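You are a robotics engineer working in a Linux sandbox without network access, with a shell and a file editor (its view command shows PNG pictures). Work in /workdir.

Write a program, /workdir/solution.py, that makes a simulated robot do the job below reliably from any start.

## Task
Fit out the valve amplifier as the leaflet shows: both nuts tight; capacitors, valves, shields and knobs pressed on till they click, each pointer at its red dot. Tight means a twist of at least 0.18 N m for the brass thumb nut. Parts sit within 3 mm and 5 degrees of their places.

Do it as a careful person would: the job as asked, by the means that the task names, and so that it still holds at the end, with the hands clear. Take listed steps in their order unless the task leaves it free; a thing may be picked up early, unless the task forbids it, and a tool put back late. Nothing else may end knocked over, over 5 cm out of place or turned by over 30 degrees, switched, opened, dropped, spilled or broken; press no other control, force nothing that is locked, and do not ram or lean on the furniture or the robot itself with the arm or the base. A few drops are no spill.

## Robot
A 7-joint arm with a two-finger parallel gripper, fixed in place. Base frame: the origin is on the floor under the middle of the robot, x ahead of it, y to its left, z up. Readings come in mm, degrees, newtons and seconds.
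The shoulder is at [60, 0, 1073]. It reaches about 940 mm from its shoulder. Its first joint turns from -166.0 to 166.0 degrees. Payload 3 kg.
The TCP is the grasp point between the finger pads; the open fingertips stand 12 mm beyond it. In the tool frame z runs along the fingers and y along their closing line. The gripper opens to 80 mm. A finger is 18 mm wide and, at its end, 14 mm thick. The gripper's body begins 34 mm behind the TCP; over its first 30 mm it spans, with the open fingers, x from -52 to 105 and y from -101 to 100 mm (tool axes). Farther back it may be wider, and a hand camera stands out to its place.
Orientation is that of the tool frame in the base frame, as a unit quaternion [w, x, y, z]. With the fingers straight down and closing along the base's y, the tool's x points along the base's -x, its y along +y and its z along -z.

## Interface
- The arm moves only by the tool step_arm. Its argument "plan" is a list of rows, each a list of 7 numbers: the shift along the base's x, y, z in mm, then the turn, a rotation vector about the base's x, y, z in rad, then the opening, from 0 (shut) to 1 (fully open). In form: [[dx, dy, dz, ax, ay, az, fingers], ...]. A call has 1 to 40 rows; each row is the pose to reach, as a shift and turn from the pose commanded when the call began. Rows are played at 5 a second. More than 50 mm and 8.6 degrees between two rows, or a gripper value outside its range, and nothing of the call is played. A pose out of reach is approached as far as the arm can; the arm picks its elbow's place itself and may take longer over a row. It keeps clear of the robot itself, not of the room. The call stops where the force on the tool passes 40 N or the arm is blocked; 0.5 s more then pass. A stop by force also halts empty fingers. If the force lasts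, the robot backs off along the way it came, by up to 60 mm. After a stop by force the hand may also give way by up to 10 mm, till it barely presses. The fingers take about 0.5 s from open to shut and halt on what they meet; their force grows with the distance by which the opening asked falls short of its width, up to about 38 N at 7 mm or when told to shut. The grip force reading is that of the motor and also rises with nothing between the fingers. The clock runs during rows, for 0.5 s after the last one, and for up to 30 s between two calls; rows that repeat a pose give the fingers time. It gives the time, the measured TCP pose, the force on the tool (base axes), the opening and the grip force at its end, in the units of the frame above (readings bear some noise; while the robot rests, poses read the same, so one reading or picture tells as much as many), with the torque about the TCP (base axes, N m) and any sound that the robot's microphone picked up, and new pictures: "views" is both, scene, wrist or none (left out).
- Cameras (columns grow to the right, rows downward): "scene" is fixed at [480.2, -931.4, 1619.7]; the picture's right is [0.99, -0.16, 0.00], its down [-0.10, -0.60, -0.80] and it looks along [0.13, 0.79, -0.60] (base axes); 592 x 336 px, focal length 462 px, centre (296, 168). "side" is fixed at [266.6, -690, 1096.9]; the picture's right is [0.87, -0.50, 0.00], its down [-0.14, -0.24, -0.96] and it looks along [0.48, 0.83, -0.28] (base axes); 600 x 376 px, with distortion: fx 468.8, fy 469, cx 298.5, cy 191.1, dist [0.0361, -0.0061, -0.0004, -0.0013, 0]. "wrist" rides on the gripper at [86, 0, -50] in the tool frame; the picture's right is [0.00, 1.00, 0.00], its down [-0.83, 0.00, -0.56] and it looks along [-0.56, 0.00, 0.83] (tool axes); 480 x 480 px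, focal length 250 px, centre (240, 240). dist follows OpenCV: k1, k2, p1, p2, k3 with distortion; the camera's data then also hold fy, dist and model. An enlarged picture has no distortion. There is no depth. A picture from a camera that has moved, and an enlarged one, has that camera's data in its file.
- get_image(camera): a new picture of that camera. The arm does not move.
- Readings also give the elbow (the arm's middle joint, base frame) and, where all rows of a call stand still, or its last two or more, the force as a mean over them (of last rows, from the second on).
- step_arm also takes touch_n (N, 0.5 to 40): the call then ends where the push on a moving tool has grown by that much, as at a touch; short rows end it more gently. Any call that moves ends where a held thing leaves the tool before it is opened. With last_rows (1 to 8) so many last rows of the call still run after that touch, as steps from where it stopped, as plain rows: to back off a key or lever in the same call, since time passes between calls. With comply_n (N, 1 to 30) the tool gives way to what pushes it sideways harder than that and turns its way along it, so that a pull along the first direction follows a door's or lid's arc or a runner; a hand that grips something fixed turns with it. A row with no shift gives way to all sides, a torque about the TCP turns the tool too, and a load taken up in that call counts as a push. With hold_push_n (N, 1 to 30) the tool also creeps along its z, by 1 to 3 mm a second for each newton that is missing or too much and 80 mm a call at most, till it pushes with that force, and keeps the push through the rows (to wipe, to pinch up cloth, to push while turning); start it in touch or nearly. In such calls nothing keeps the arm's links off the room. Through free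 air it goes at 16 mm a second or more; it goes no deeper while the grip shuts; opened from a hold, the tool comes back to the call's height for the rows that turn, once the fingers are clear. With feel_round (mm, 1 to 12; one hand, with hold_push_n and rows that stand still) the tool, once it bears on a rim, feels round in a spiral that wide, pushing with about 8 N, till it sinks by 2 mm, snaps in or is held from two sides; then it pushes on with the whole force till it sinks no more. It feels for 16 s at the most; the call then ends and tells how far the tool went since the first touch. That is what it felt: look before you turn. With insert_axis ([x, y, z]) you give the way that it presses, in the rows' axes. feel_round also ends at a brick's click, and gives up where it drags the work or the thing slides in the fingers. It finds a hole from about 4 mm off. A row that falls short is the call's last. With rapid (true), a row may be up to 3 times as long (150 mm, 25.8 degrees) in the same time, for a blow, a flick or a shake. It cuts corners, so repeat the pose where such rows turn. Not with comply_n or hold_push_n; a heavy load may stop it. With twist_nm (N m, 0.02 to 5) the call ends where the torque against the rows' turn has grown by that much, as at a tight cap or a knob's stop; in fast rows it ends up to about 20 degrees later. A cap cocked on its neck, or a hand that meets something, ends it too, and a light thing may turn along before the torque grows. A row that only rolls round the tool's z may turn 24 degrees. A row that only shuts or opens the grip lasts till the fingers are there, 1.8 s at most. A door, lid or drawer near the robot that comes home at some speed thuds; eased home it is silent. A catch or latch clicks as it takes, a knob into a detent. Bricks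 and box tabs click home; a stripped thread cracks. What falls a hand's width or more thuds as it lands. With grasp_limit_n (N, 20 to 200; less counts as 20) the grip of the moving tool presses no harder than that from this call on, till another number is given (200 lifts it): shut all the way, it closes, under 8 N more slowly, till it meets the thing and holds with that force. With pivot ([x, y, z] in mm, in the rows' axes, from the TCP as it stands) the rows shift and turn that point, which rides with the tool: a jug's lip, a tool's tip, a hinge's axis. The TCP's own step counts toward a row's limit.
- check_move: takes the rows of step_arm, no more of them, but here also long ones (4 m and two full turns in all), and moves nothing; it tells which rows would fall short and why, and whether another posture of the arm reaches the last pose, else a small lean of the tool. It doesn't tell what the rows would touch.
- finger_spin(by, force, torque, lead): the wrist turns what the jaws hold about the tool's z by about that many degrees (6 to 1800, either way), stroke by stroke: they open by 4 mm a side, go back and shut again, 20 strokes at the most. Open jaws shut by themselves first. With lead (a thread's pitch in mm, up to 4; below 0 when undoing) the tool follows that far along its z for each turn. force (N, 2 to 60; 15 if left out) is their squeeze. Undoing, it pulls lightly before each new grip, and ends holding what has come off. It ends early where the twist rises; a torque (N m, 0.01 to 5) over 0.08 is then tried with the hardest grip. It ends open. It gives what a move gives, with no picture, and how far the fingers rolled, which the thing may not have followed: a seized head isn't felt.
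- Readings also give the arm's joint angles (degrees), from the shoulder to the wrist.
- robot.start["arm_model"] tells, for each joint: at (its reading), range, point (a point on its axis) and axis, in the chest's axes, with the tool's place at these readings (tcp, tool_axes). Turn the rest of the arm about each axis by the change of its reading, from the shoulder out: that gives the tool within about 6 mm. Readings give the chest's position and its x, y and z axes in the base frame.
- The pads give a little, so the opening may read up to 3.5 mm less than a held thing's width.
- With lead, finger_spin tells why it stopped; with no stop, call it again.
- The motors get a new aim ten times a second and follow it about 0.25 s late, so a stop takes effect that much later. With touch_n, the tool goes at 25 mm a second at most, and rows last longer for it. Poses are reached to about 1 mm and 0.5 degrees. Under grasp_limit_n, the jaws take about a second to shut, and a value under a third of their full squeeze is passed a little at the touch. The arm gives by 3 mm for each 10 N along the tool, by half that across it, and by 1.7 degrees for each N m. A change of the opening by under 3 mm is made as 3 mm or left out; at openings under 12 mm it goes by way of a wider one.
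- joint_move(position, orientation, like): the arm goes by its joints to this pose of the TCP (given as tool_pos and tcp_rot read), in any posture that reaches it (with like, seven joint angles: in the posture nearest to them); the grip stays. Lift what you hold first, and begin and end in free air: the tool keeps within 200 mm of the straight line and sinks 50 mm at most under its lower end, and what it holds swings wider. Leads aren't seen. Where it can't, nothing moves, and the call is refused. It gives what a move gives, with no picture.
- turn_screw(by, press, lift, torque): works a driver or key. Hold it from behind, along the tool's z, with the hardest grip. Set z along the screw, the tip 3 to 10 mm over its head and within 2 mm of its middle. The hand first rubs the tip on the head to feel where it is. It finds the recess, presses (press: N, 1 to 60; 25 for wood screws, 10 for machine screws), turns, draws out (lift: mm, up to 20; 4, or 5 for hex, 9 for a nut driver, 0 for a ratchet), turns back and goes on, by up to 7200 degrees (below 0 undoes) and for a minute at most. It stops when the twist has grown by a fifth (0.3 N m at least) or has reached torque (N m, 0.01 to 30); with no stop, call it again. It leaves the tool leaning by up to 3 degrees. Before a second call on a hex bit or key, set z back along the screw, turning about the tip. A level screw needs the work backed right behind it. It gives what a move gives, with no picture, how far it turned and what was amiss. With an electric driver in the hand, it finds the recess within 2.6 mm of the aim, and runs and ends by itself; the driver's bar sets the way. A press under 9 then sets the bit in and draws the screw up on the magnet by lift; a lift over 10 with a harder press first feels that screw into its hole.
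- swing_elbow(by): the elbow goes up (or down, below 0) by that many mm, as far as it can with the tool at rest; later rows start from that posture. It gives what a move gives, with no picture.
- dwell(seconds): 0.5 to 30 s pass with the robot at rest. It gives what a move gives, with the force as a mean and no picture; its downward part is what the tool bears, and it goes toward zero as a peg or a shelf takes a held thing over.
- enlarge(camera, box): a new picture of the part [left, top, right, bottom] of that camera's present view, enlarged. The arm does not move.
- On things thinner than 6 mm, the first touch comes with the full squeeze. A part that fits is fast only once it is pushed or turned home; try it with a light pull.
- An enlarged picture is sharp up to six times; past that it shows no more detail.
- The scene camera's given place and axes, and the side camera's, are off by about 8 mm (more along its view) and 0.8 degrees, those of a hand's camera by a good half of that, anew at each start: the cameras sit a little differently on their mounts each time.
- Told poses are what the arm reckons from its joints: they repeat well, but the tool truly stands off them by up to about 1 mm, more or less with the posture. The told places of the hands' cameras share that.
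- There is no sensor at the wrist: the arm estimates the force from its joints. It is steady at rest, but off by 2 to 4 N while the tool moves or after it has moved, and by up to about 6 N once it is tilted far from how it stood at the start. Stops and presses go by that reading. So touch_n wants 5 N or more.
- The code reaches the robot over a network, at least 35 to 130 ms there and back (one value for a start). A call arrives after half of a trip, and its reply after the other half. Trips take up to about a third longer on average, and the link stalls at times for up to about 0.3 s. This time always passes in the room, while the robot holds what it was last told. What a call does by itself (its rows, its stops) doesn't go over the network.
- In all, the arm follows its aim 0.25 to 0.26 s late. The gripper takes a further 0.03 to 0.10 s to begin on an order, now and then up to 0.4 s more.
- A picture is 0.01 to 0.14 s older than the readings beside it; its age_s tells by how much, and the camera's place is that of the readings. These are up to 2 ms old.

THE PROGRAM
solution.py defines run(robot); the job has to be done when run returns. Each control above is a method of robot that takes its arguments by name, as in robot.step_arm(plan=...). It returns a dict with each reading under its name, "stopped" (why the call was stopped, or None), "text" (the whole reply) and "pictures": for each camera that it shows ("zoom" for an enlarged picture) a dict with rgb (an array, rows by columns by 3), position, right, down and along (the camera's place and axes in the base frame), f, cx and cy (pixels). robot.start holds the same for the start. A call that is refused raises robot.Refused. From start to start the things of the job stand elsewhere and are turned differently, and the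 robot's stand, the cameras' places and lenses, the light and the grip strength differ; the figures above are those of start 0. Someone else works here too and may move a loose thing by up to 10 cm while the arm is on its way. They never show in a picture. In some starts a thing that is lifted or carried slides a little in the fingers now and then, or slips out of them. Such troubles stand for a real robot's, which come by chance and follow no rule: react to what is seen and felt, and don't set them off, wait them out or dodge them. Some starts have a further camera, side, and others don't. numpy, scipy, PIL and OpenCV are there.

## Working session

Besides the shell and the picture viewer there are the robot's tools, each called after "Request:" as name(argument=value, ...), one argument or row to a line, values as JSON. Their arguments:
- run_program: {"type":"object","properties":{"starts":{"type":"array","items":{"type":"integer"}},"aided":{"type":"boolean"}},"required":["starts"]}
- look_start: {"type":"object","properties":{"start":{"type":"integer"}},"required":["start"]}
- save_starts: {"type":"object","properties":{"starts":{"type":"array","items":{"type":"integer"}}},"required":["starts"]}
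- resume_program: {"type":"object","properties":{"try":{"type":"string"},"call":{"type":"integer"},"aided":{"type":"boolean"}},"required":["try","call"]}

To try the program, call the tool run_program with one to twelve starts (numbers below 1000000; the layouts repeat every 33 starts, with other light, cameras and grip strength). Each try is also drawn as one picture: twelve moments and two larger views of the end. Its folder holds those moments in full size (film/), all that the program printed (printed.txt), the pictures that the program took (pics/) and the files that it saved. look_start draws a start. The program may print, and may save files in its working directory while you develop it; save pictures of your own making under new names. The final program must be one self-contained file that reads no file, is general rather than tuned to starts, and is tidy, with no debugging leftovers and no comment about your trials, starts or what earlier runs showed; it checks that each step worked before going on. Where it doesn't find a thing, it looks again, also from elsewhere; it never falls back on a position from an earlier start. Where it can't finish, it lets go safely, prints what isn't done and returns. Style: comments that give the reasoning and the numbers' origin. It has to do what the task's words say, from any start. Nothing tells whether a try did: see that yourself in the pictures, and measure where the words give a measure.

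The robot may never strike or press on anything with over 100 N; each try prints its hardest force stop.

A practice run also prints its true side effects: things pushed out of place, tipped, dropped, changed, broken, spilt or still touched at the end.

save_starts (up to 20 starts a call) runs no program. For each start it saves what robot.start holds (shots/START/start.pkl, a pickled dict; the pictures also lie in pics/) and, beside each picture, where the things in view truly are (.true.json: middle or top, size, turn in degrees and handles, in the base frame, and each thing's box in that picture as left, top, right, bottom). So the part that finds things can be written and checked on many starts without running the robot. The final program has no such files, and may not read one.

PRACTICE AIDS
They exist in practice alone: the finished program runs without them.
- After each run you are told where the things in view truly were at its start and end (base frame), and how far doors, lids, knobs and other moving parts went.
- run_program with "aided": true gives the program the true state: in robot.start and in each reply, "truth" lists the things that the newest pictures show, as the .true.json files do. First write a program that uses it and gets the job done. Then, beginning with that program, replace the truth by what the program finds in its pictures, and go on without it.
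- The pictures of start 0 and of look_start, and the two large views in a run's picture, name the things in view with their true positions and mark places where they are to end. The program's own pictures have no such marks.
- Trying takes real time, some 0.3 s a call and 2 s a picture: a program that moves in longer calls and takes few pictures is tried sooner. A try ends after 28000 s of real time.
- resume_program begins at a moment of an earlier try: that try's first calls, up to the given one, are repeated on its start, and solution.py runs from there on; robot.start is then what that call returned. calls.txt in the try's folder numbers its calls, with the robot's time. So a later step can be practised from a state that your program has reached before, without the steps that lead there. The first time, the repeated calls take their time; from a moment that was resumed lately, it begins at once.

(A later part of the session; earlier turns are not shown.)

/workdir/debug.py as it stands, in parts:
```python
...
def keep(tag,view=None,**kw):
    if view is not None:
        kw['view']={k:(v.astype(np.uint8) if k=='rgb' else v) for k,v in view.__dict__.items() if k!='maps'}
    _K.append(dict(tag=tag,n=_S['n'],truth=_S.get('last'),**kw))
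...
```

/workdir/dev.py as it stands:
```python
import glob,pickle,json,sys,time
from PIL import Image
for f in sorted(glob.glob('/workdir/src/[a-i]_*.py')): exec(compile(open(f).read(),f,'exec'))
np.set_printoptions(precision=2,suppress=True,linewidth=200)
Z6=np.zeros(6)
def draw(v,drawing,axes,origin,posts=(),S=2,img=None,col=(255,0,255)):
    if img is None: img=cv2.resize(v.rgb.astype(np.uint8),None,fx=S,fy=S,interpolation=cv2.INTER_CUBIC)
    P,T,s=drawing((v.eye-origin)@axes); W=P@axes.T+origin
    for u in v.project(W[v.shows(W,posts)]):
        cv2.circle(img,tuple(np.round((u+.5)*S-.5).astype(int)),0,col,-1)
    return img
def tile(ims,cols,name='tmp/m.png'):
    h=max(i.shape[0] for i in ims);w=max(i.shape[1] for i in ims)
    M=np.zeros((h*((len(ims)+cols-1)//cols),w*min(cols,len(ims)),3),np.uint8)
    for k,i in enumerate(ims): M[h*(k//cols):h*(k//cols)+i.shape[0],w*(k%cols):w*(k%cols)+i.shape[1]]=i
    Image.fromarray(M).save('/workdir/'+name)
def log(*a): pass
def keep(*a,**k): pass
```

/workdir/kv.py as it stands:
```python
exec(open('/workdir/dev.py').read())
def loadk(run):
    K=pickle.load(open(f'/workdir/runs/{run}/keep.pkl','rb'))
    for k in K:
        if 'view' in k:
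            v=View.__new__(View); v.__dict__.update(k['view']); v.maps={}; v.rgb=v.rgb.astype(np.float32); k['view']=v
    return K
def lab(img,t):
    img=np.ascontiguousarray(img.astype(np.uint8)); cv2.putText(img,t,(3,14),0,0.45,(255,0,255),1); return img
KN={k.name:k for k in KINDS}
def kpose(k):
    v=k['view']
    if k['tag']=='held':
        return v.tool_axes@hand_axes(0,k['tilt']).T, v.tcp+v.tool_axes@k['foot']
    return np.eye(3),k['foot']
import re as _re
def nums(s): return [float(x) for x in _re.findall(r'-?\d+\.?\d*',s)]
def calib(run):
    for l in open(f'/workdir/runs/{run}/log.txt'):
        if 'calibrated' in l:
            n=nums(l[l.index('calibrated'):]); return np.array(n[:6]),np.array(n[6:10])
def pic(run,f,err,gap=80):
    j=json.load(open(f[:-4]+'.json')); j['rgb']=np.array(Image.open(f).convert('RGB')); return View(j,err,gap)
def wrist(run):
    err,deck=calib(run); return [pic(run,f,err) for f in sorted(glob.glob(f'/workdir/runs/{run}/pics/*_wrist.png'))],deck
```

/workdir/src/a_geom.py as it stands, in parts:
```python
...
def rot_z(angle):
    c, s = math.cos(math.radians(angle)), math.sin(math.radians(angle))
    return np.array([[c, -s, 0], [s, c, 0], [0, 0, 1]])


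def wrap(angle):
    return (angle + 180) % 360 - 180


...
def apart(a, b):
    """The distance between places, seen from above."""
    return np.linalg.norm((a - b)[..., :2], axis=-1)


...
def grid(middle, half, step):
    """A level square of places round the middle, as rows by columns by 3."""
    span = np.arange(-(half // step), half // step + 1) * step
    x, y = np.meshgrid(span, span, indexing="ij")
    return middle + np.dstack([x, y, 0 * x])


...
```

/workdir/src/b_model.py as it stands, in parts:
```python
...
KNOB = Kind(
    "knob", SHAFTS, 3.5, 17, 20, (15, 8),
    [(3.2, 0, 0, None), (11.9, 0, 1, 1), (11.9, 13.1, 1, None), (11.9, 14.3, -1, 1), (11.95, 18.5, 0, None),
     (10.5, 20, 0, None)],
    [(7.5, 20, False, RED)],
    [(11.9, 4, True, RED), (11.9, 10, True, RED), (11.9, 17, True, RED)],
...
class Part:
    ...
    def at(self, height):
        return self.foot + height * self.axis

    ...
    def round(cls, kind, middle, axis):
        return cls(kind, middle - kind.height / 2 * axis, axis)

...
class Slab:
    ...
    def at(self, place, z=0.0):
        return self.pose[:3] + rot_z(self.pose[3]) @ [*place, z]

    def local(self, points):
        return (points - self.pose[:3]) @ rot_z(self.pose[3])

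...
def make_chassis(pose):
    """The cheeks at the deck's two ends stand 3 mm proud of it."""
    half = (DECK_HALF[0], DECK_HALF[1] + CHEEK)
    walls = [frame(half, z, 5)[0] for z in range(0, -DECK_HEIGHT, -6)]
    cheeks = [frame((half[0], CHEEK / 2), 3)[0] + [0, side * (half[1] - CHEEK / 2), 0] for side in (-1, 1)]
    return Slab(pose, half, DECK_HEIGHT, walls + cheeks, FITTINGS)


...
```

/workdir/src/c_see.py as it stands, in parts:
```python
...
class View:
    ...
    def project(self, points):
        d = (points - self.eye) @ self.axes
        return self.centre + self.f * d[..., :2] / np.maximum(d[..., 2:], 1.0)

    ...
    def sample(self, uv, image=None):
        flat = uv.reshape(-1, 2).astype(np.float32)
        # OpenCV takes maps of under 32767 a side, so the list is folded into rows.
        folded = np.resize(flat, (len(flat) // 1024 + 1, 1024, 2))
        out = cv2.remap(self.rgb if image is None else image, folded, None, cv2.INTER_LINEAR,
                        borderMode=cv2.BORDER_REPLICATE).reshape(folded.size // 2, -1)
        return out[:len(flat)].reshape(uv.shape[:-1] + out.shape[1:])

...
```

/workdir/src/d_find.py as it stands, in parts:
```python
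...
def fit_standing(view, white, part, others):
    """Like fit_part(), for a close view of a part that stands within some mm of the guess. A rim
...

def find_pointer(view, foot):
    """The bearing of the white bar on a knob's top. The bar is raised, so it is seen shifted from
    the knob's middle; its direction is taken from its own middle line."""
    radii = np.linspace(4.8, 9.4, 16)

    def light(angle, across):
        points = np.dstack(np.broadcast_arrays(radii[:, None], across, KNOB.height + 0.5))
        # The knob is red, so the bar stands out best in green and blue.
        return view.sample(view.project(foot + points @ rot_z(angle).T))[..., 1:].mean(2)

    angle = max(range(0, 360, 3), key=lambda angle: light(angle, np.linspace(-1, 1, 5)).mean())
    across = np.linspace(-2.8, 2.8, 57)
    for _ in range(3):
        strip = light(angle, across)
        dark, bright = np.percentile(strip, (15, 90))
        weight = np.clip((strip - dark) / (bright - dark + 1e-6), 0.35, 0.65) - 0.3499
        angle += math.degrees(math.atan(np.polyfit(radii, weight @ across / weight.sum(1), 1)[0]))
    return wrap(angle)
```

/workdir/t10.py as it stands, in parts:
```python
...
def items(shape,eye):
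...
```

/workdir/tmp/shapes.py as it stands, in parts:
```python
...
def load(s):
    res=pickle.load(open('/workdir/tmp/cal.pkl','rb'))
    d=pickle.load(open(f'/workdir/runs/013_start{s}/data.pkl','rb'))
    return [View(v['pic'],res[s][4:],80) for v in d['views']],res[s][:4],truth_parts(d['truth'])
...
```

View /workdir/tmp/m.png

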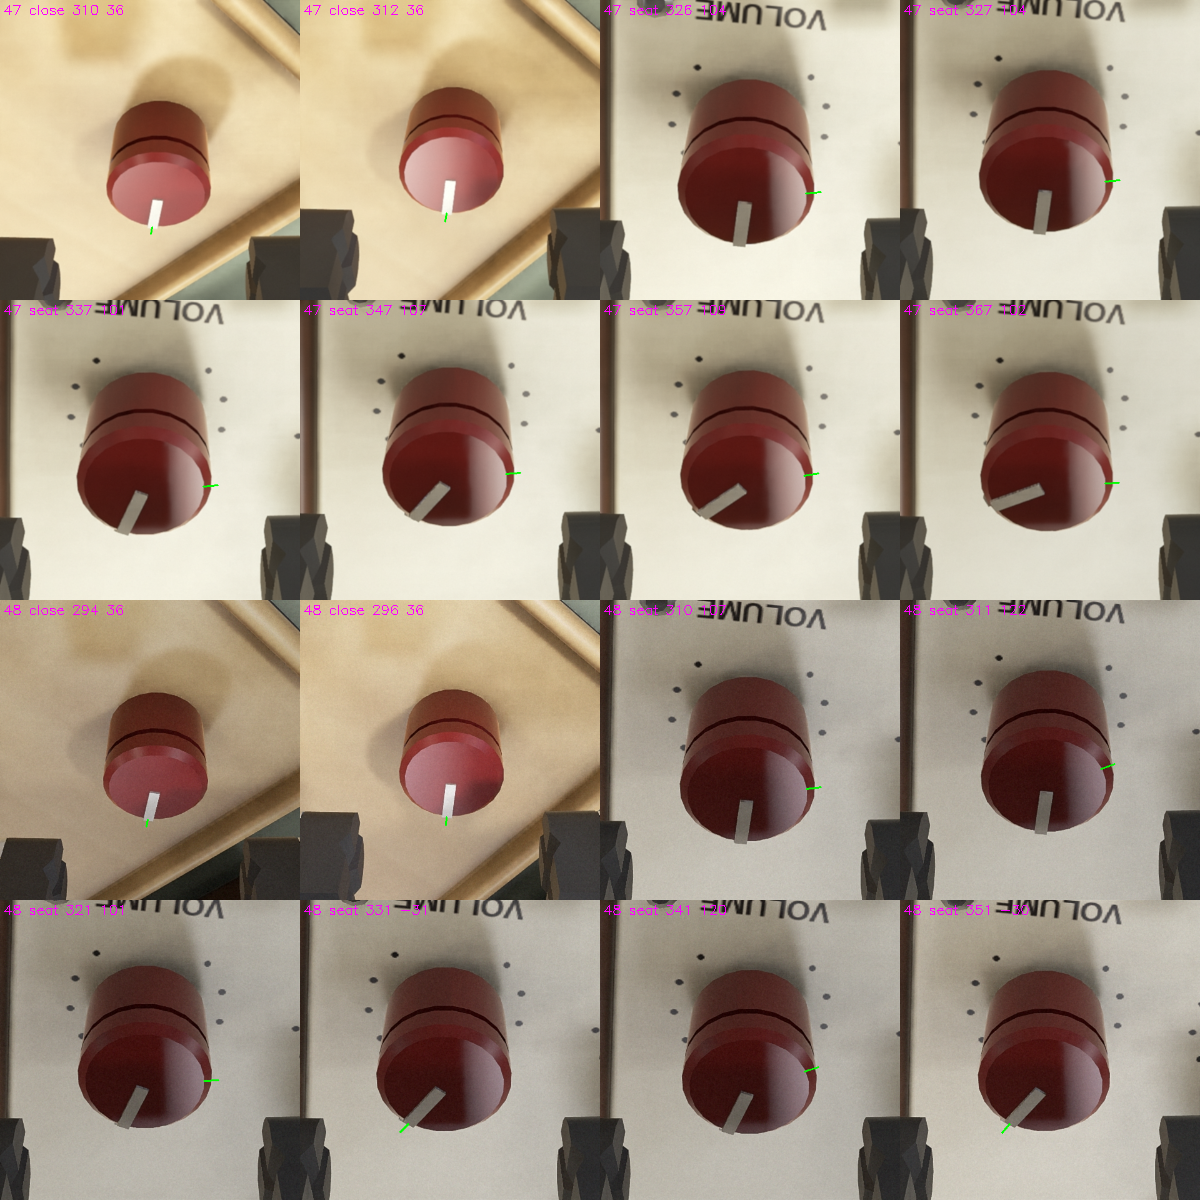

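```bash
cd /workdir; cat ed.py; cat > tmp/fp.py <<'E'
def find_pointer2(view, foot):
    radii = np.linspace(4.8, 9.4, 16)
    # The bar is white on red; a glint may be brighter than it, but is not as free of colour.
    pale = view.rgb[..., 1:].mean(2) / (view.rgb[..., 0] + 10)

    def strip(angle, across):
        points = np.dstack(np.broadcast_arrays(radii[:, None], across, KNOB.height + 0.5))
        return view.sample(view.project(foot + points @ rot_z(angle).T), pale)[..., 0]

    def ridge(angle):
        left, bar, right = strip(angle, np.array([-2.4, -2, -0.4, 0.4, 2, 2.4])).reshape(-1, 3, 2).mean(2).T
        return (bar - np.maximum(left, right)).mean()
    sc=[ridge(a) for a in range(0,360,2)]
    angle = max(range(0, 360, 2), key=ridge)
    second=max(s for a,s in zip(range(0,360,2),sc) if abs(wrap(a-angle))>25)
    across = np.linspace(-2.8, 2.8, 57)
    for _ in range(3):
        light = strip(angle, across)
        # A glint shades off evenly across the bar.
        light = light - np.linspace(light[:, :6].mean(1), light[:, -6:].mean(1), len(across)).T
        weight = np.clip(light / np.percentile(light, 90, axis=1, keepdims=True), 0.35, 0.65) - 0.3499
        angle += math.degrees(math.atan(np.polyfit(radii, weight @ across / weight.sum(1), 1)[0]))
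    return wrap(angle),max(sc),second
E
cat > tmp/kn2.py <<'E'
import sys,os
exec(open('/workdir/kv.py').read()); exec(open('/workdir/tmp/fp.py').read())
R=[]
for d in sorted(glob.glob('/workdir/runs/0*/keep.pkl')):
    run=d.split('/')[-2]
    try: K=loadk(run)
    except Exception as e: continue
    for k in K:
        if k.get('kind')=='knob' and k['tag'] in('seat','close') and 'view' in k and 'foot' in k:
            v=k['view']
            try: a=find_pointer(v,k['foot']); b,s,s2=find_pointer2(v,k['foot'])
            except Exception as e: print(run,e); continue
            R.append((run,k['tag'],k['n'],a,b,s,s2))
for r in R:
    if abs(wrap(r[3]-r[4]))>1.2 or r[5]<0.12 or r[6]>r[5]*0.3: print(r[:3],np.round(r[3:],2))
d=np.array([wrap(r[3]-r[4]) for r in R]); print(len(R),np.median(abs(d)),np.percentile([r[5] for r in R],[0,5,50]))
E
python3 tmp/kn2.py
```

```text
def sub(f,a,b,c=1):
    f='/workdir/src/'+f; s=open(f).read(); assert a in s,(f,a); open(f,'w').write(s.replace(a,b,c))
('017_start2', 'close', 383) [ -37.57 -179.71    0.      0.  ]
('017_start2', 'seat', 427) [5.58 3.64 0.5  0.  ]
('026_start1', 'close', 61) [-18.92  30.68   0.     0.  ]
('027_start10', 'seat', 378) [7.17 5.58 0.54 0.  ]
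('027_start10', 'seat', 379) [7.11 5.66 0.54 0.  ]
('027_start10', 'close', 382) [66.12 64.43  0.16  0.01]
('027_start10', 'close', 384) [59.73 63.81  0.11  0.01]
('044_start46', 'close', 431) [64.2  65.78  0.19  0.  ]
('044_start47', 'seat', 326) [103.71   0.17   0.51   0.  ]
('044_start47', 'seat', 327) [104.38   0.13   0.51   0.  ]
('044_start47', 'seat', 337) [101.29 -15.19   0.44  -0.  ]
('044_start47', 'seat', 347) [106.59 -29.8    0.49  -0.  ]
('044_start47', 'seat', 357) [109.14 -43.32   0.53  -0.  ]
('044_start47', 'seat', 367) [101.69 -58.89   0.54   0.  ]
('044_start47', 'seat', 377) [105.19 -63.21   0.54   0.  ]
('044_start47', 'seat', 387) [103.36 -77.63   0.56  -0.  ]
('044_start47', 'seat', 407) [103.26 -77.53   0.57   0.  ]
('044_start47', 'seat', 427) [ 97.24 -77.57   0.56   0.  ]
('044_start47', 'seat', 437) [103.16 -92.4    0.58   0.  ]
('044_start47', 'seat', 447) [103.35 -96.76   0.59   0.  ]
('044_start47', 'seat', 457) [ 101.87 -111.6     0.6     0.  ]
('044_start48', 'seat', 310) [106.55  -0.6    0.43   0.  ]
('044_start48', 'seat', 311) [121.61  -0.51   0.43   0.  ]
('044_start48', 'seat', 321) [101.32 -15.72   0.4    0.  ]
('044_start48', 'seat', 341) [120.08 -15.21   0.39   0.  ]
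('044_start48', 'seat', 361) [119.67 -14.36   0.45  -0.  ]
('044_start48', 'seat', 371) [123.97 -28.96   0.47  -0.  ]
('044_start48', 'seat', 391) [136.36 -28.16   0.47  -0.  ]
('044_start48', 'seat', 401) [120.58 -32.11   0.49  -0.  ]
('044_start48', 'seat', 421) [-29.43 -31.17   0.43   0.  ]
('044_start48', 'seat', 431) [-12.48 -16.16   0.46   0.  ]
('044_start48', 'seat', 441) [113.11  -9.49   0.37   0.  ]
('044_start49', 'close', 411) [59.54 61.31  0.37  0.01]
('044_start49', 'seat', 428) [-8.83 -5.93  0.28  0.  ]
('044_start49', 'seat', 429) [-8.43 -6.03  0.29  0.  ]
('044_start49', 'seat', 439) [-5.51 -3.01  0.29 -0.  ]
('044_start50', 'close', 329) [62.86 66.08  0.14  0.01]
('044_start51', 'close', 539) [53.67 58.3   0.3   0.01]
('044_start51', 'close', 541) [60.09 58.38  0.44  0.  ]
164 0.1818926359236741 [0.   0.17 0.45]
```

```bash
cd /workdir; cat > tmp/kn3.py <<'E'
import sys,os
exec(open('/workdir/kv.py').read()); exec(open('/workdir/tmp/fp.py').read())
L=[('027_start10',378),('027_start10',382),('027_start10',384),('044_start46',431),('044_start49',411),('044_start49',428),('044_start49',439),('044_start50',329),('044_start51',539),('044_start51',541),('044_start48',421),('044_start48',431)]
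ims=[];C={}
for run,n in L:
    K=C.setdefault(run,None) or loadk(run); C[run]=K
    k=[k for k in K if k['n']==n and k.get('kind')=='knob'][0]; v=k['view']
    a=find_pointer(v,k['foot']); b=find_pointer2(v,k['foot'])[0]
    g=grid(np.array([3,0,20.5]),13,26/300)
    P=k['foot']+g.transpose(1,0,2)@rot_z(b).T
    im=v.sample(v.project(P)).astype(np.uint8).copy()
    h=im.shape[0]//2
    im[h,::6]=(0,255,0)
    ims.append(lab(im,f"{run[-2:]} {k['tag']} {n} old-new {wrap(a-b):.1f}"))
tile(ims,4)
E
python3 tmp/kn3.py
```

```text
(no output)
```

View /workdir/tmp/m.png

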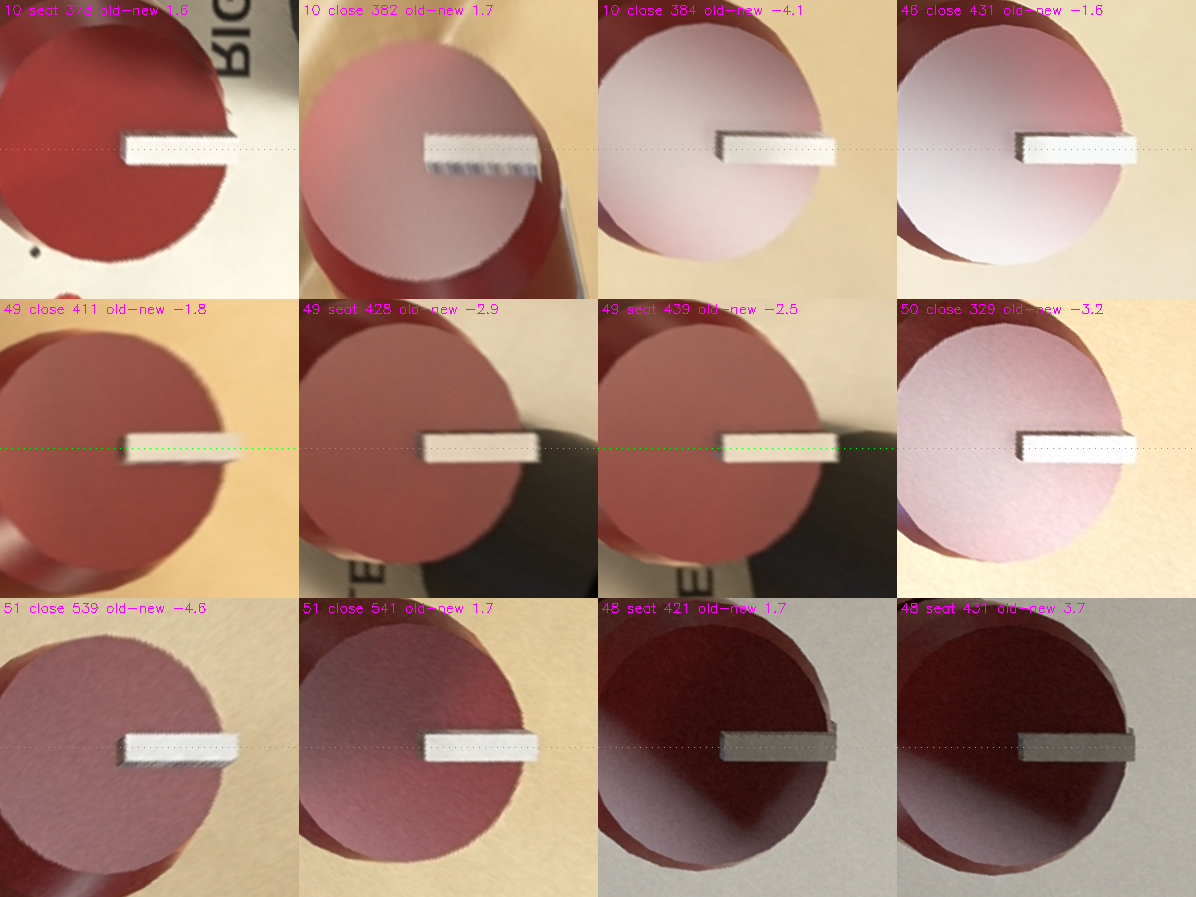

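```bash
cd /workdir; python3 - <<'E'
exec(open('ed.py').read())
s=open('src/d_find.py').read()
i=s.index('def find_pointer')
s=s[:i]+'''def find_pointer(view, foot):
    """The bearing of the white bar, 2.4 mm wide, on a knob's top. The bar is raised, so it is seen
    shifted from the knob's middle; its direction is taken from its own middle line."""
    radii = np.linspace(4.8, 9.4, 16)
    # A glint on the red top may be brighter than the bar, but is neither as pale nor as narrow.
    pale = view.rgb[..., 1:].mean(2) / (view.rgb[..., 0] + 10)

    def strip(angle, across):
        points = np.dstack(np.broadcast_arrays(radii[:, None], across, KNOB.height + 0.5))
        return view.sample(view.project(foot + points @ rot_z(angle).T), pale)[..., 0]

    def ridge(angle):
        left, bar, right = strip(angle, np.array([-2.4, -2, -0.4, 0.4, 2, 2.4])).reshape(-1, 3, 2).mean(2).T
        return (bar - np.maximum(left, right)).mean()

    angle, across = max(range(0, 360, 2), key=ridge), np.linspace(-2.8, 2.8, 57)
    for _ in range(3):
        bar = strip(angle, across)
        bar -= np.linspace(bar[:, :6].mean(1), bar[:, -6:].mean(1), len(across)).T
        weight = np.clip(bar / (np.percentile(bar, 90, axis=1, keepdims=True) + 1e-6), 0.35, 0.65) - 0.3499
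        angle += math.degrees(math.atan(np.polyfit(radii, weight @ across / weight.sum(1), 1)[0]))
    return wrap(angle)
'''
open('src/d_find.py','w').write(s)
E
for s in 46 47 49; do echo == $s; grep -B7 -A3 "capacitor doesn" runs/044_start$s/log.txt | cut -c1-330; done; grep -h "lowered" runs/044_start5*/log.txt | cut -c1-50 | sed -n '7,8p;27,28p'
```

```text
== 46
 108    584 lowered 11.73 [-0.3, 1.3, 1.7] stopped in row 5: the force on the tool changed by as much as was asked; the commanded pose now lies on the row's line, as far along as the tool got False
 110    602 relaxed [0.6, 0.8, 3.5] [-0.1  0.   0.1]
 111    603 relaxed [0.0, 0.5, 3.3] [0.  0.3 0.1]
 111    603 felt 2 10.63 False [0.0, 0.5, 3.3] ["joints allow a turn about the tool's z of: [150.0, -240.0]", 'chest position: [-0.2, 0.1, 1073.1]', 'chest axes: [[1.0, 0.0, 0.0001], [0.0, 1.0, 0.0], [-0.0001, 0.0, 1.0]]']
 113    621 relaxed [-1.0, -0.8, 3.6] [0.1 0.1 0. ]
 114    622 relaxed [-0.9, -0.2, 0.8] [-0.5  1.2  0. ]
 114    622 felt 3 11.23 False [-0.9, -0.2, 0.8] ["joints allow a turn about the tool's z of: [150.0, -240.0]", 'chest position: [-0.1, 0.1, 1073.1]', 'chest axes: [[1.0, 0.0, 0.0], [0.0, 1.0, 0.0], [0.0, 0.0, 1.0]]']
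 114    622 TROUBLE the capacitor doesn't go onto its fitting
 118    637 set down [-0.09  0.64  0.3 ] [-1.0, -0.1, 0.4] 32.26
 119    638 opened 0.00 -0.31 0
 128    656 inspected capacitor [ 666.47 -173.7   769.45] 0.00 -> capacitor [ 661.25 -172.12  769.57] 0.10 -111.46 0.69
--
 136    690 lowered 11.52 [-1.0, 1.0, 0.4] stopped in row 6: the force on the tool changed by as much as was asked; the commanded pose now lies on the row's line, as far along as the tool got False
 138    709 relaxed [-0.7, 0.6, 5.0] [0.  0.1 0. ]
 139    710 relaxed [-0.6, 0.4, 3.7] [-0.5 -0.1  0. ]
 139    710 felt 2 10.42 False [-0.6, 0.4, 3.7] ["joints allow a turn about the tool's z of: [150.0, -230.0]", 'chest position: [-0.1, 0.1, 1073.1]', 'chest axes: [[1.0, 0.0, 0.0], [0.0, 1.0, 0.0], [0.0, 0.0, 1.0]]']
 141    728 relaxed [0.6, -0.8, 3.7] [-1.1  0.4  0.2]
 142    729 relaxed [0.5, 0.0, 0.7] [-1.5  1.6  0.1]
 142    729 felt 3 10.92 False [0.5, 0.0, 0.7] ["joints allow a turn about the tool's z of: [150.0, -230.0]", 'chest position: [-0.1, 0.1, 1073.1]', 'chest axes: [[1.0, 0.0, 0.0], [0.0, 1.0, 0.0], [0.0, 0.0, 1.0]]']
 142    729 TROUBLE the capacitor doesn't go onto its fitting
 146    744 set down [ 0.11  0.72 -0.61] [-1.7, -0.4, -0.4] 33.00
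 147    745 opened 0.30 -0.37 0
 156    762 inspected capacitor [ 666.5  -173.68  769.45] 0.00 -> capacitor [ 663.27 -172.64  769.54] 0.03 -172.91 0.68
== 47
 123    646 lowered 12.49 [-2.4, 0.7, 0.3] stopped in row 5: the force on the tool changed by as much as was asked; the commanded pose now lies on the row's line, as far along as the tool got False
 125    664 relaxed [-1.5, 2.7, 3.6] [-0.7 -0.5  0.3]
 126    666 relaxed [-1.5, 2.6, 2.1] [-0.8 -0.6  0.3]
 126    666 felt 2 11.79 False [-1.5, 2.6, 2.1] ["joints allow a turn about the tool's z of: [130.0, -240.0]", 'chest position: [-0.1, -0.2, 1072.8]', 'chest axes: [[1.0, 0.0, 0.0001], [0.0, 1.0, 0.0], [-0.0001, 0.0, 1.0]]']
 128    678 relaxed [-2.1, 2.5, 4.0] [ 0.1 -0.8  0. ]
 129    679 relaxed [-2.1, 1.7, 2.2] [-0.4 -1.3  0. ]
 129    679 felt 3 11.30 False [-2.1, 1.7, 2.2] ["joints allow a turn about the tool's z of: [130.0, -240.0]", 'chest position: [-0.1, -0.2, 1072.8]', 'chest axes: [[1.0, 0.0, 0.0001], [0.0, 1.0, 0.0], [-0.0001, 0.0, 1.0]]']
 129    679 TROUBLE the capacitor doesn't go onto its fitting
 133    694 set down [-0.7  -1.03 -0.82] [-2.2, 1.6, 0.2] 32.26
 134    695 opened -0.09 0.23 0
 143    713 inspected capacitor [ 711.71 -265.64  769.73] 0.00 -> capacitor [ 709.67 -264.6   769.17] 0.24 -37.73 0.56
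== 49
 126    640 lowered 11.44 [0.9, -0.2, 1.1] stopped in row 5: the force on the tool changed by as much as was asked; the commanded pose now lies on the row's line, as far along as the tool got False
 128    659 relaxed [3.0, 0.6, 3.0] [-0.2  0.2  0.1]
 129    660 relaxed [2.9, -0.6, 2.3] [-0.5  0.   0.2]
 129    660 felt 2 10.04 False [2.9, -0.6, 2.3] ["joints allow a turn about the tool's z of: [170.0, -230.0]", 'chest position: [-0.1, -0.0, 1073.1]', 'chest axes: [[1.0, 0.0, 0.0], [0.0, 1.0, 0.0], [0.0, 0.0, 1.0]]']
 131    678 relaxed [-1.3, 0.1, 3.3] [0.1 0.  0. ]
 132    680 relaxed [-0.7, 0.1, 1.2] [0. 0. 0.]
 132    680 felt 3 9.24 False [-0.7, 0.1, 1.2] ["joints allow a turn about the tool's z of: [170.0, -230.0]", 'chest position: [-0.2, -0.0, 1073.1]', 'chest axes: [[1.0, 0.0, 0.0001], [0.0, 1.0, 0.0], [-0.0001, 0.0, 1.0]]']
 132    680 TROUBLE the capacitor doesn't go onto its fitting
 136    695 set down [ 0.08  0.21 -0.51] [0.2, -1.6, -2.1] 33.00
 137    696 opened 0.04 -1.23 0
 146    714 inspected capacitor [ 552.94 -221.78  770.01] 0.00 -> capacitor [ 544.29 -217.62  770.38] 0.21 17.68 0.62
 123    638 lowered 11.61 [1.3, -0.8, 0.8] stopped
 146    704 lowered 11.81 [1.0, -0.4, 0.8] stopped
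 108    583 lowered 6.30 [1.4, 1.5, 0.6] stopped i
 133    647 lowered 15.31 [-0.8, -0.1, 1.9] stoppe
```

```bash
cd /workdir; for s in 46 47 48 49 50 51; do echo == $s; awk '/plan capacitor/{f=1} /plan power/{f=0} f' runs/044_start$s/log.txt | grep -E " (plan|close|gripped|bring|deck|lowered|felt|pressed|seat|DONE|TROUBLE)" | sed 's/stopped in row.*got//; s/\["joints.*//' | cut -c1-110; done; grep -E "^(109|112|137|140) " runs/044_start46/raw.txt | cut -c1-900
```

```text
== 46
 100    562 plan capacitor 12.75 15.64 -5
 102    567 close capacitor [751.16 409.2  744.44] [ 0.05 -0.16  0.1 ] 0.99 0.85
 105    572 gripped 23.80 44.10 [0.2, 1.0, 0.2]
 105    572 bring 19.71 16.58 None
 106    580 deck [-0.97  0.16 -0.05 -0.05] 0.93
 108    584 lowered 11.73 [-0.3, 1.3, 1.7]  False
 111    603 felt 2 10.63 False [0.0, 0.5, 3.3] 
 114    622 felt 3 11.23 False [-0.9, -0.2, 0.8] 
 114    622 TROUBLE the capacitor doesn't go onto its fitting
 128    656 plan capacitor 21.50 -10.97 0
 130    673 close capacitor [ 661.4  -172.04  744.53] [0.14 0.07 0.08] 0.99 0.87
 133    678 gripped 23.80 44.10 [-1.5, 1.1, 1.8]
 133    678 bring 21.50 16.60 None
 134    686 deck [ 0.27 -0.05 -0.19  0.02] 0.92
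 136    690 lowered 11.52 [-1.0, 1.0, 0.4]  False
 139    710 felt 2 10.42 False [-0.6, 0.4, 3.7] 
 142    729 felt 3 10.92 False [0.5, 0.0, 0.7] 
 142    729 TROUBLE the capacitor doesn't go onto its fitting
 156    762 plan capacitor 21.50 -10.97 0
 158    779 close capacitor [ 663.56 -172.32  744.51] [0.29 0.32 0.06] 0.99 0.87
 161    785 gripped 23.80 43.60 [-1.3, 1.4, 2.7]
 161    785 bring 21.50 16.60 None
 162    793 deck [-0.07  0.11  0.19 -0.01] 0.92
 164    797 lowered 11.73 [-1.3, 0.5, -0.4]  False
 165    801 felt 2 -0.27 True [-5.2, -0.8, 3.3] ['chest axes: [[1.0, 0.0, 0.0002], [0.0, 1.0, 0.0], [-0.0002, 
 170    808 seat capacitor [ 1.72 -0.   -0.27] 0.87 0.72
 170    808 DONE capacitor (62, -30)
 170    808 plan capacitor -99.00 0.00 0
 178    835 plan capacitor 7.78 26.04 -20
 180    842 close capacitor [697.87 551.46 744.43] [ 2.2  -1.85  0.09] 1.00 0.90
 183    847 gripped 23.80 44.20 [-2.3, 0.5, 0.6]
 183    847 bring 14.21 41.65 None
 185    856 deck [ 0.45 -0.14 -0.22  0.15] 0.88
 187    860 lowered 11.92 [-1.0, 1.2, 0.2]  False
 188    868 felt 2 -0.08 True [0.2, 0.7, 2.0] ['chest axes: [[1.0, 0.0, 0.0001], [0.0, 1.0, 0.0], [-0.0001, 0.
 193    875 seat capacitor [ 1.68 -0.06  0.14] 0.84 0.90
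 193    875 DONE capacitor (62, 30)
== 47
 115    624 plan capacitor 8.99 17.10 -5
 117    629 close capacitor [805.79 302.94 744.5 ] [-0.62 -0.13  0.01] 0.97 0.84
 120    634 gripped 23.70 42.20 [-2.1, -0.1, 1.0]
 120    634 bring 20.79 -3.13 None
 121    642 deck [-2.3   0.2  -0.3   0.25] 0.93
 123    646 lowered 12.49 [-2.4, 0.7, 0.3]  False
 126    666 felt 2 11.79 False [-1.5, 2.6, 2.1] 
 129    679 felt 3 11.30 False [-2.1, 1.7, 2.2] 
 129    679 TROUBLE the capacitor doesn't go onto its fitting
 143    713 plan capacitor 21.50 -17.16 0
 145    728 close capacitor [ 709.78 -263.95  744.66] [ 0.11  0.64 -0.07] 0.98 0.94
 148    734 gripped 23.70 41.50 [-2.5, -0.3, 0.2]
 148    734 bring 21.50 6.91 None
 149    742 deck [0.23 0.27 0.24 0.  ] 0.89
 151    746 lowered 11.58 [-0.1, 1.5, 1.4]  False
 152    754 felt 2 -0.72 True [-3.0, 0.9, 3.8] ['chest axes: [[1.0, 0.0, 0.0001], [0.0, 1.0, 0.0], [-0.0001, 0
 157    761 seat capacitor [4.09 0.25 0.37] 0.80 0.74
 157    761 DONE capacitor (62, -30)
 157    761 plan capacitor 7.28 26.23 -25
 165    786 plan capacitor 12.02 26.85 -20
 167    793 close capacitor [778.54 445.33 744.5 ] [ 1.58 -0.1   0.  ] 0.98 0.93
 170    798 gripped 24.00 41.90 [-2.1, 0.1, -0.8]
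 170    798 bring 12.39 -18.41 None
 172    808 deck [ 0.6   0.06  0.45 -0.07] 0.95
 174    812 lowered 11.43 [-1.2, 1.1, 2.1]  False
 175    823 felt 2 -1.77 True [-0.6, 1.9, 1.2] ['chest axes: [[1.0, 0.0, -0.0001], [0.0, 1.0, 0.0], [0.0001, 0
 180    830 seat capacitor [ 2.05  0.35 -0.69] 0.86 0.89
 180    830 DONE capacitor (62, 30)
== 48
 100    556 plan capacitor 11.04 17.13 0
 102    560 close capacitor [793.15 298.15 744.81] [-0.08 -0.07  0.04] 0.99 0.90
 105    566 gripped 24.00 40.90 [1.2, 0.4, 1.3]
 105    566 bring 21.50 6.57 None
 106    573 deck [-0.35 -0.13  0.07  0.13] 0.91
 108    578 lowered 12.08 [1.4, -0.5, 2.7]  False
 111    597 felt 2 10.88 False [1.4, -0.5, 3.5] 
 112    604 felt 3 -0.82 True [1.5, -1.1, 0.7] ['heard: snap', 'stops so far: 1, the hardest at 40 N', 'stoppe
 117    611 seat capacitor [3.98 0.17 0.43] 0.84 0.77
 117    611 DONE capacitor (62, -30)
 117    611 plan capacitor 3.52 25.86 -25
 125    636 plan capacitor 9.98 16.61 -20
 127    643 close capacitor [782.41 442.65 744.82] [ 2.72 -0.27  0.05] 1.00 0.86
 130    649 gripped 24.00 41.00 [0.5, 0.2, 1.1]
 130    649 bring 12.17 -18.61 None
 132    658 deck [ 0.07  0.32 -0.1  -0.04] 0.94
 134    662 lowered 11.81 [0.6, 1.1, 1.9]  False
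 135    670 felt 2 -0.49 True [-2.6, -1.5, 0.2] ['heard: snap', 'stops so far: 1, the hardest at 40 N', 'stopp
 140    677 seat capacitor [ 2.35  0.5  -0.36] 0.87 0.70
 140    677 DONE capacitor (62, 30)
== 49
 100    561 plan capacitor 14.67 15.77 0
 102    565 close capacitor [650.67 351.17 745.23] [1.46 0.32 0.05] 0.98 0.84
 105    570 gripped 23.90 33.60 [1.1, -1.5, 0.3]
 105    570 bring 21.50 12.45 None
 106    578 deck [1.03 0.29 0.08 0.04] 0.92
 108    582 lowered 11.83 [0.7, 1.3, -1.0]  False
 111    602 felt 2 9.93 False [3.0, -1.7, 1.4] 
 112    609 felt 3 -2.16 True [2.8, 0.3, 1.5] ['chest axes: [[1.0, 0.0, -0.0001], [0.0, 1.0, 0.0], [0.0001, 0.
 117    616 seat capacitor [ 3.77 -0.1  -0.36] 0.85 0.71
 117    616 DONE capacitor (62, -30)
 117    616 plan capacitor 14.03 34.92 0
 119    622 close capacitor [651.45 495.44 745.21] [0.4  0.82 0.03] 0.98 0.90
 122    627 gripped 23.80 33.00 [-0.2, -0.1, -1.0]
 122    627 bring 15.73 28.26 None
 124    636 deck [-0.33  0.12 -0.02  0.03] 0.88
 126    640 lowered 11.44 [0.9, -0.2, 1.1]  False
 129    660 felt 2 10.04 False [2.9, -0.6, 2.3] 
 132    680 felt 3 9.24 False [-0.7, 0.1, 1.2] 
 132    680 TROUBLE the capacitor doesn't go onto its fitting
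 146    714 plan capacitor 15.73 -19.20 0
 148    730 close capacitor [ 545.16 -218.32  745.11] [ 0.86 -0.71  0.1 ] 0.98 0.87
 151    735 gripped 23.90 32.80 [1.6, -1.1, 0.1]
 151    735 bring 15.73 28.28 None
 153    744 deck [-0.01  0.12 -0.02  0.01] 0.89
 155    748 lowered 11.45 [0.0, -0.5, 1.8]  False
 158    768 felt 2 9.75 False [2.6, -0.5, 0.9] 
 159    781 felt 3 -2.54 True [0.9, -0.9, -0.5] ['chest axes: [[1.0, 0.0, 0.0], [0.0, 1.0, 0.0], [0.0, 0.0, 1.
 164    788 seat capacitor [ 2.62 -0.09 -0.45] 0.87 0.85
 164    788 DONE capacitor (62, 30)
== 50
 115    617 plan capacitor 15.61 12.36 0
 117    621 close capacitor [753.31 358.72 744.22] [-0.6  -0.35  0.08] 0.99 0.83
 120    626 gripped 23.90 39.40 [-0.3, 0.5, 2.0]
 120    626 bring 21.50 12.35 None
 121    634 deck [-0.37 -0.03  0.03 -0.09] 0.90
 123    638 lowered 11.61 [1.3, -0.8, 0.8]  False
 124    646 felt 2 -0.59 True [-0.4, -0.4, 2.6] ['chest axes: [[1.0, 0.0, 0.0001], [0.0, 1.0, 0.0], [-0.0001, 
 129    653 seat capacitor [3.23 0.42 0.3 ] 0.88 0.74
 129    653 DONE capacitor (62, -30)
 129    653 plan capacitor 7.77 20.96 -25
 137    678 plan capacitor 11.65 21.76 -20
 139    685 close capacitor [734.9  504.66 744.23] [1.13 1.39 0.08] 1.00 0.84
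 142    690 gripped 23.90 39.30 [1.6, -0.4, 2.2]
 142    690 bring 12.22 37.42 None
 144    700 deck [ 0.27  0.1  -0.11  0.15] 0.87
 146    704 lowered 11.81 [1.0, -0.4, 0.8]  False
 147    721 felt 2 -0.49 True [-2.7, -0.6, 2.2] ['chest axes: [[1.0, 0.0, 0.0001], [0.0, 1.0, 0.0], [-0.0001, 
 152    728 seat capacitor [ 1.72 -0.16  0.17] 0.87 0.90
 152    728 DONE capacitor (62, 30)
== 51
 100    559 plan capacitor 13.21 -19.41 -20
 102    565 close capacitor [808.35 358.33 745.03] [ 0.08 -0.07  0.01] 0.98 0.79
 105    571 gripped 24.10 41.70 [0.1, -0.8, 1.5]
 105    571 bring 15.04 0.69 None
 106    579 deck [-0.64 -0.13 -0.15  0.16] 0.90
 108    583 lowered 6.30 [1.4, 1.5, 0.6]  False
 111    588 pressed 0.61 True
 116    595 seat capacitor [1.55 0.16 0.15] 0.87 0.87
 116    595 DONE capacitor (62, -30)
 116    595 plan capacitor -99.00 0.00 0
 124    622 plan capacitor 9.27 21.24 -20
 126    628 close capacitor [752.26 498.99 745.06] [ 8.73 -2.04  0.03] 0.99 0.73
 129    634 gripped 24.10 42.20 [-0.9, 0.2, 2.8]
 129    634 bring 12.21 35.34 None
 131    643 deck [0.18 0.09 0.09 0.11] 0.88
 133    647 lowered 15.31 [-0.8, -0.1, 1.9]  False
 136    666 felt 2 14.12 False [0.8, 1.4, 3.6] 
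 137    674 felt 3 2.03 True [-4.0, -0.4, 7.0] ['chest axes: [[1.0, 0.0, 0.0002], [0.0, 1.0, 0.0], [-0.0002, 0
 142    682 seat capacitor [3.17 0.2  1.36] 0.73 0.79
 142    682 DONE capacitor (62, 30)
109 600.9 step_arm {'hold_push_n': 30, 'insert_axis': [0, 0, -1], 'feel_round': 2} [703.1, 130.8, 848.1] F[-1.5, 0.1, 7.9] T[-0.1, 0.02, -0.14] g23.8 j[7.7, 33.5, 3.9, 107.2, -3.4, 34.2, -2.5] ['the tool went since the first touch: [0.4, 0.4, -1.0]']
112 620.2 step_arm {'hold_push_n': 30, 'insert_axis': [0, 0, -1], 'feel_round': 3} [704.6, 132.7, 848.7] F[-3.3, -1.0, 6.9] T[0.0, -0.11, -0.03] g23.8 j[8.0, 33.7, 3.8, 106.8, -3.3, 34.4, -1.5] ['the tool went since the first touch: [1.6, 1.8, 0.2]']
137 707.4 step_arm {'hold_push_n': 30, 'insert_axis': [0, 0, -1], 'feel_round': 2} [703.5, 130.1, 847.7] F[-3.5, 1.6, 7.6] T[-0.18, -0.36, 0.02] g23.8 j[7.4, 35.2, 4.3, 102.8, -3.9, 41.9, -1.8] ['the tool went since the first touch: [0.4, -0.2, -0.9]']
140 726.7 step_arm {'hold_push_n': 30, 'insert_axis': [0, 0, -1], 'feel_round': 3} [701.4, 128.7, 848.2] F[1.4, -1.4, 8.4] T[-0.11, 0.07, 0.01] g23.8 j[7.3, 34.9, 4.5, 103.3, -4.5, 41.9, -3.3] ['the tool went since the first touch: [-1.5, -1.2, 0.2]']
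```

```bash
cd /workdir; cat > tmp/cp.py <<'E'
exec(open('/workdir/kv.py').read())
import collections
out=collections.defaultdict(list)
for d in sorted(glob.glob('/workdir/runs/04[0-9]*/keep.pkl')+glob.glob('/workdir/runs/03[0-9]*/keep.pkl')):
    run=d.split('/')[-2]
    try: K=loadk(run); CP=pickle.load(open(f'/workdir/runs/{run}/cp.pkl','rb'))
    except Exception as e: continue
    for k in K:
        if k['tag']=='seat':
            ns=[n for n in CP if n>=k['n']]
            if not ns: continue
            ch=make_chassis(CP[min(ns)]['chassis']); kind=KN[k['kind']]
            pl=min(kind.places,key=lambda p:apart(ch.at(p),k['foot']))
            part=Part(kind,ch.at(pl,kind.seat))
            seen,sh,t=fit_standing(k['view'],CP[min(ns)]['white'],part,[])
            out[kind.name,pl].append(np.r_[ch.local(seen.foot)[:2]-pl,sh])
for k,v in out.items():
    v=np.array(v); print(k,len(v),np.median(v,0),v.std(0))
    if k[0]=='capacitor': print(v.T)
E
python3 tmp/cp.py
```

```text
('transformer', (60, -115)) 6 [-0.17 -0.22  0.84] [0.25 0.47 0.03]
('transformer', (60, 115)) 6 [0.35 0.06 0.79] [0.49 0.45 0.03]
('clamp disc', (60, -115)) 6 [-0.01  0.2   0.97] [0.23 0.15 0.02]
('clamp disc', (60, 115)) 6 [0.23 0.25 0.95] [0.25 0.55 0.01]
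('thumb nut', (60, -115)) 6 [-0.68  0.    0.96] [0.1  0.14 0.01]
('thumb nut', (60, 115)) 6 [-0.21  0.34  0.97] [0.48 0.28 0.01]
('capacitor', (62, -30)) 6 [3.54 0.2  0.86] [1.17 0.18 0.02]
[[ 1.56  4.5   4.45  3.57  3.51  1.78]
 [-0.02  0.15  0.15  0.36  0.54  0.25]
 [ 0.89  0.84  0.84  0.85  0.89  0.87]]
('capacitor', (62, 30)) 6 [1.95 0.37 0.84] [1.15 0.49 0.04]
[[ 1.83  1.29  1.97  2.36  1.92  4.85]
 [ 0.08  0.66  0.64  0.1  -0.    1.4 ]
 [ 0.83  0.81  0.87  0.86  0.88  0.76]]
('power valve', (-4, -75)) 6 [0.81 0.19 0.75] [0.41 0.12 0.02]
('power valve', (-4, 0)) 6 [0.58 0.03 0.76] [0.53 0.19 0.03]
('rectifier', (-4, 75)) 6 [-0.09  0.27  0.69] [0.42 1.01 0.06]
('small valve', (-66, 19)) 6 [0.15 0.14 0.89] [0.67 0.23 0.04]
('small valve', (-66, 72)) 6 [ 0.22 -0.2   0.88] [0.93 0.29 0.11]
('small valve', (-66, 125)) 6 [0.21 0.02 0.86] [1.22 1.31 0.1 ]
('shield', (-66, 19)) 6 [0.04 0.   0.97] [0.89 1.83 0.03]
('shield', (-66, 72)) 6 [-0.92 -0.12  0.95] [3.28 2.63 0.02]
('shield', (-66, 125)) 6 [0.32 0.22 0.92] [0.68 0.53 0.02]
('knob', (-66, -131)) 9 [0.31 0.12 0.98] [0.24 0.25 0.01]
('knob', (-66, -83)) 9 [-0.06  0.53  0.95] [0.52 0.36 0.01]
```

```bash
cd /workdir; cat > tmp/cp2.py <<'E'
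exec(open('/workdir/kv.py').read())
ims=[]
for run in ['044_start46','044_start47','044_start48','044_start49']:
    K=loadk(run); CP=pickle.load(open(f'/workdir/runs/{run}/cp.pkl','rb'))
    for k in K:
        if k['tag']=='seat' and k['kind']=='capacitor':
            ns=[n for n in CP if n>=k['n']]
            ch=make_chassis(CP[min(ns)]['chassis']); kind=KN[k['kind']]
            pl=min(kind.places,key=lambda p:apart(ch.at(p),k['foot']))
            ims.append(lab(cv2.resize(draw(k['view'],kind.drawing,np.eye(3),ch.at(pl,kind.seat),S=1),(400,400)),run))
tile(ims,4)
E
python3 tmp/cp2.py
```

```text
(no output)
```

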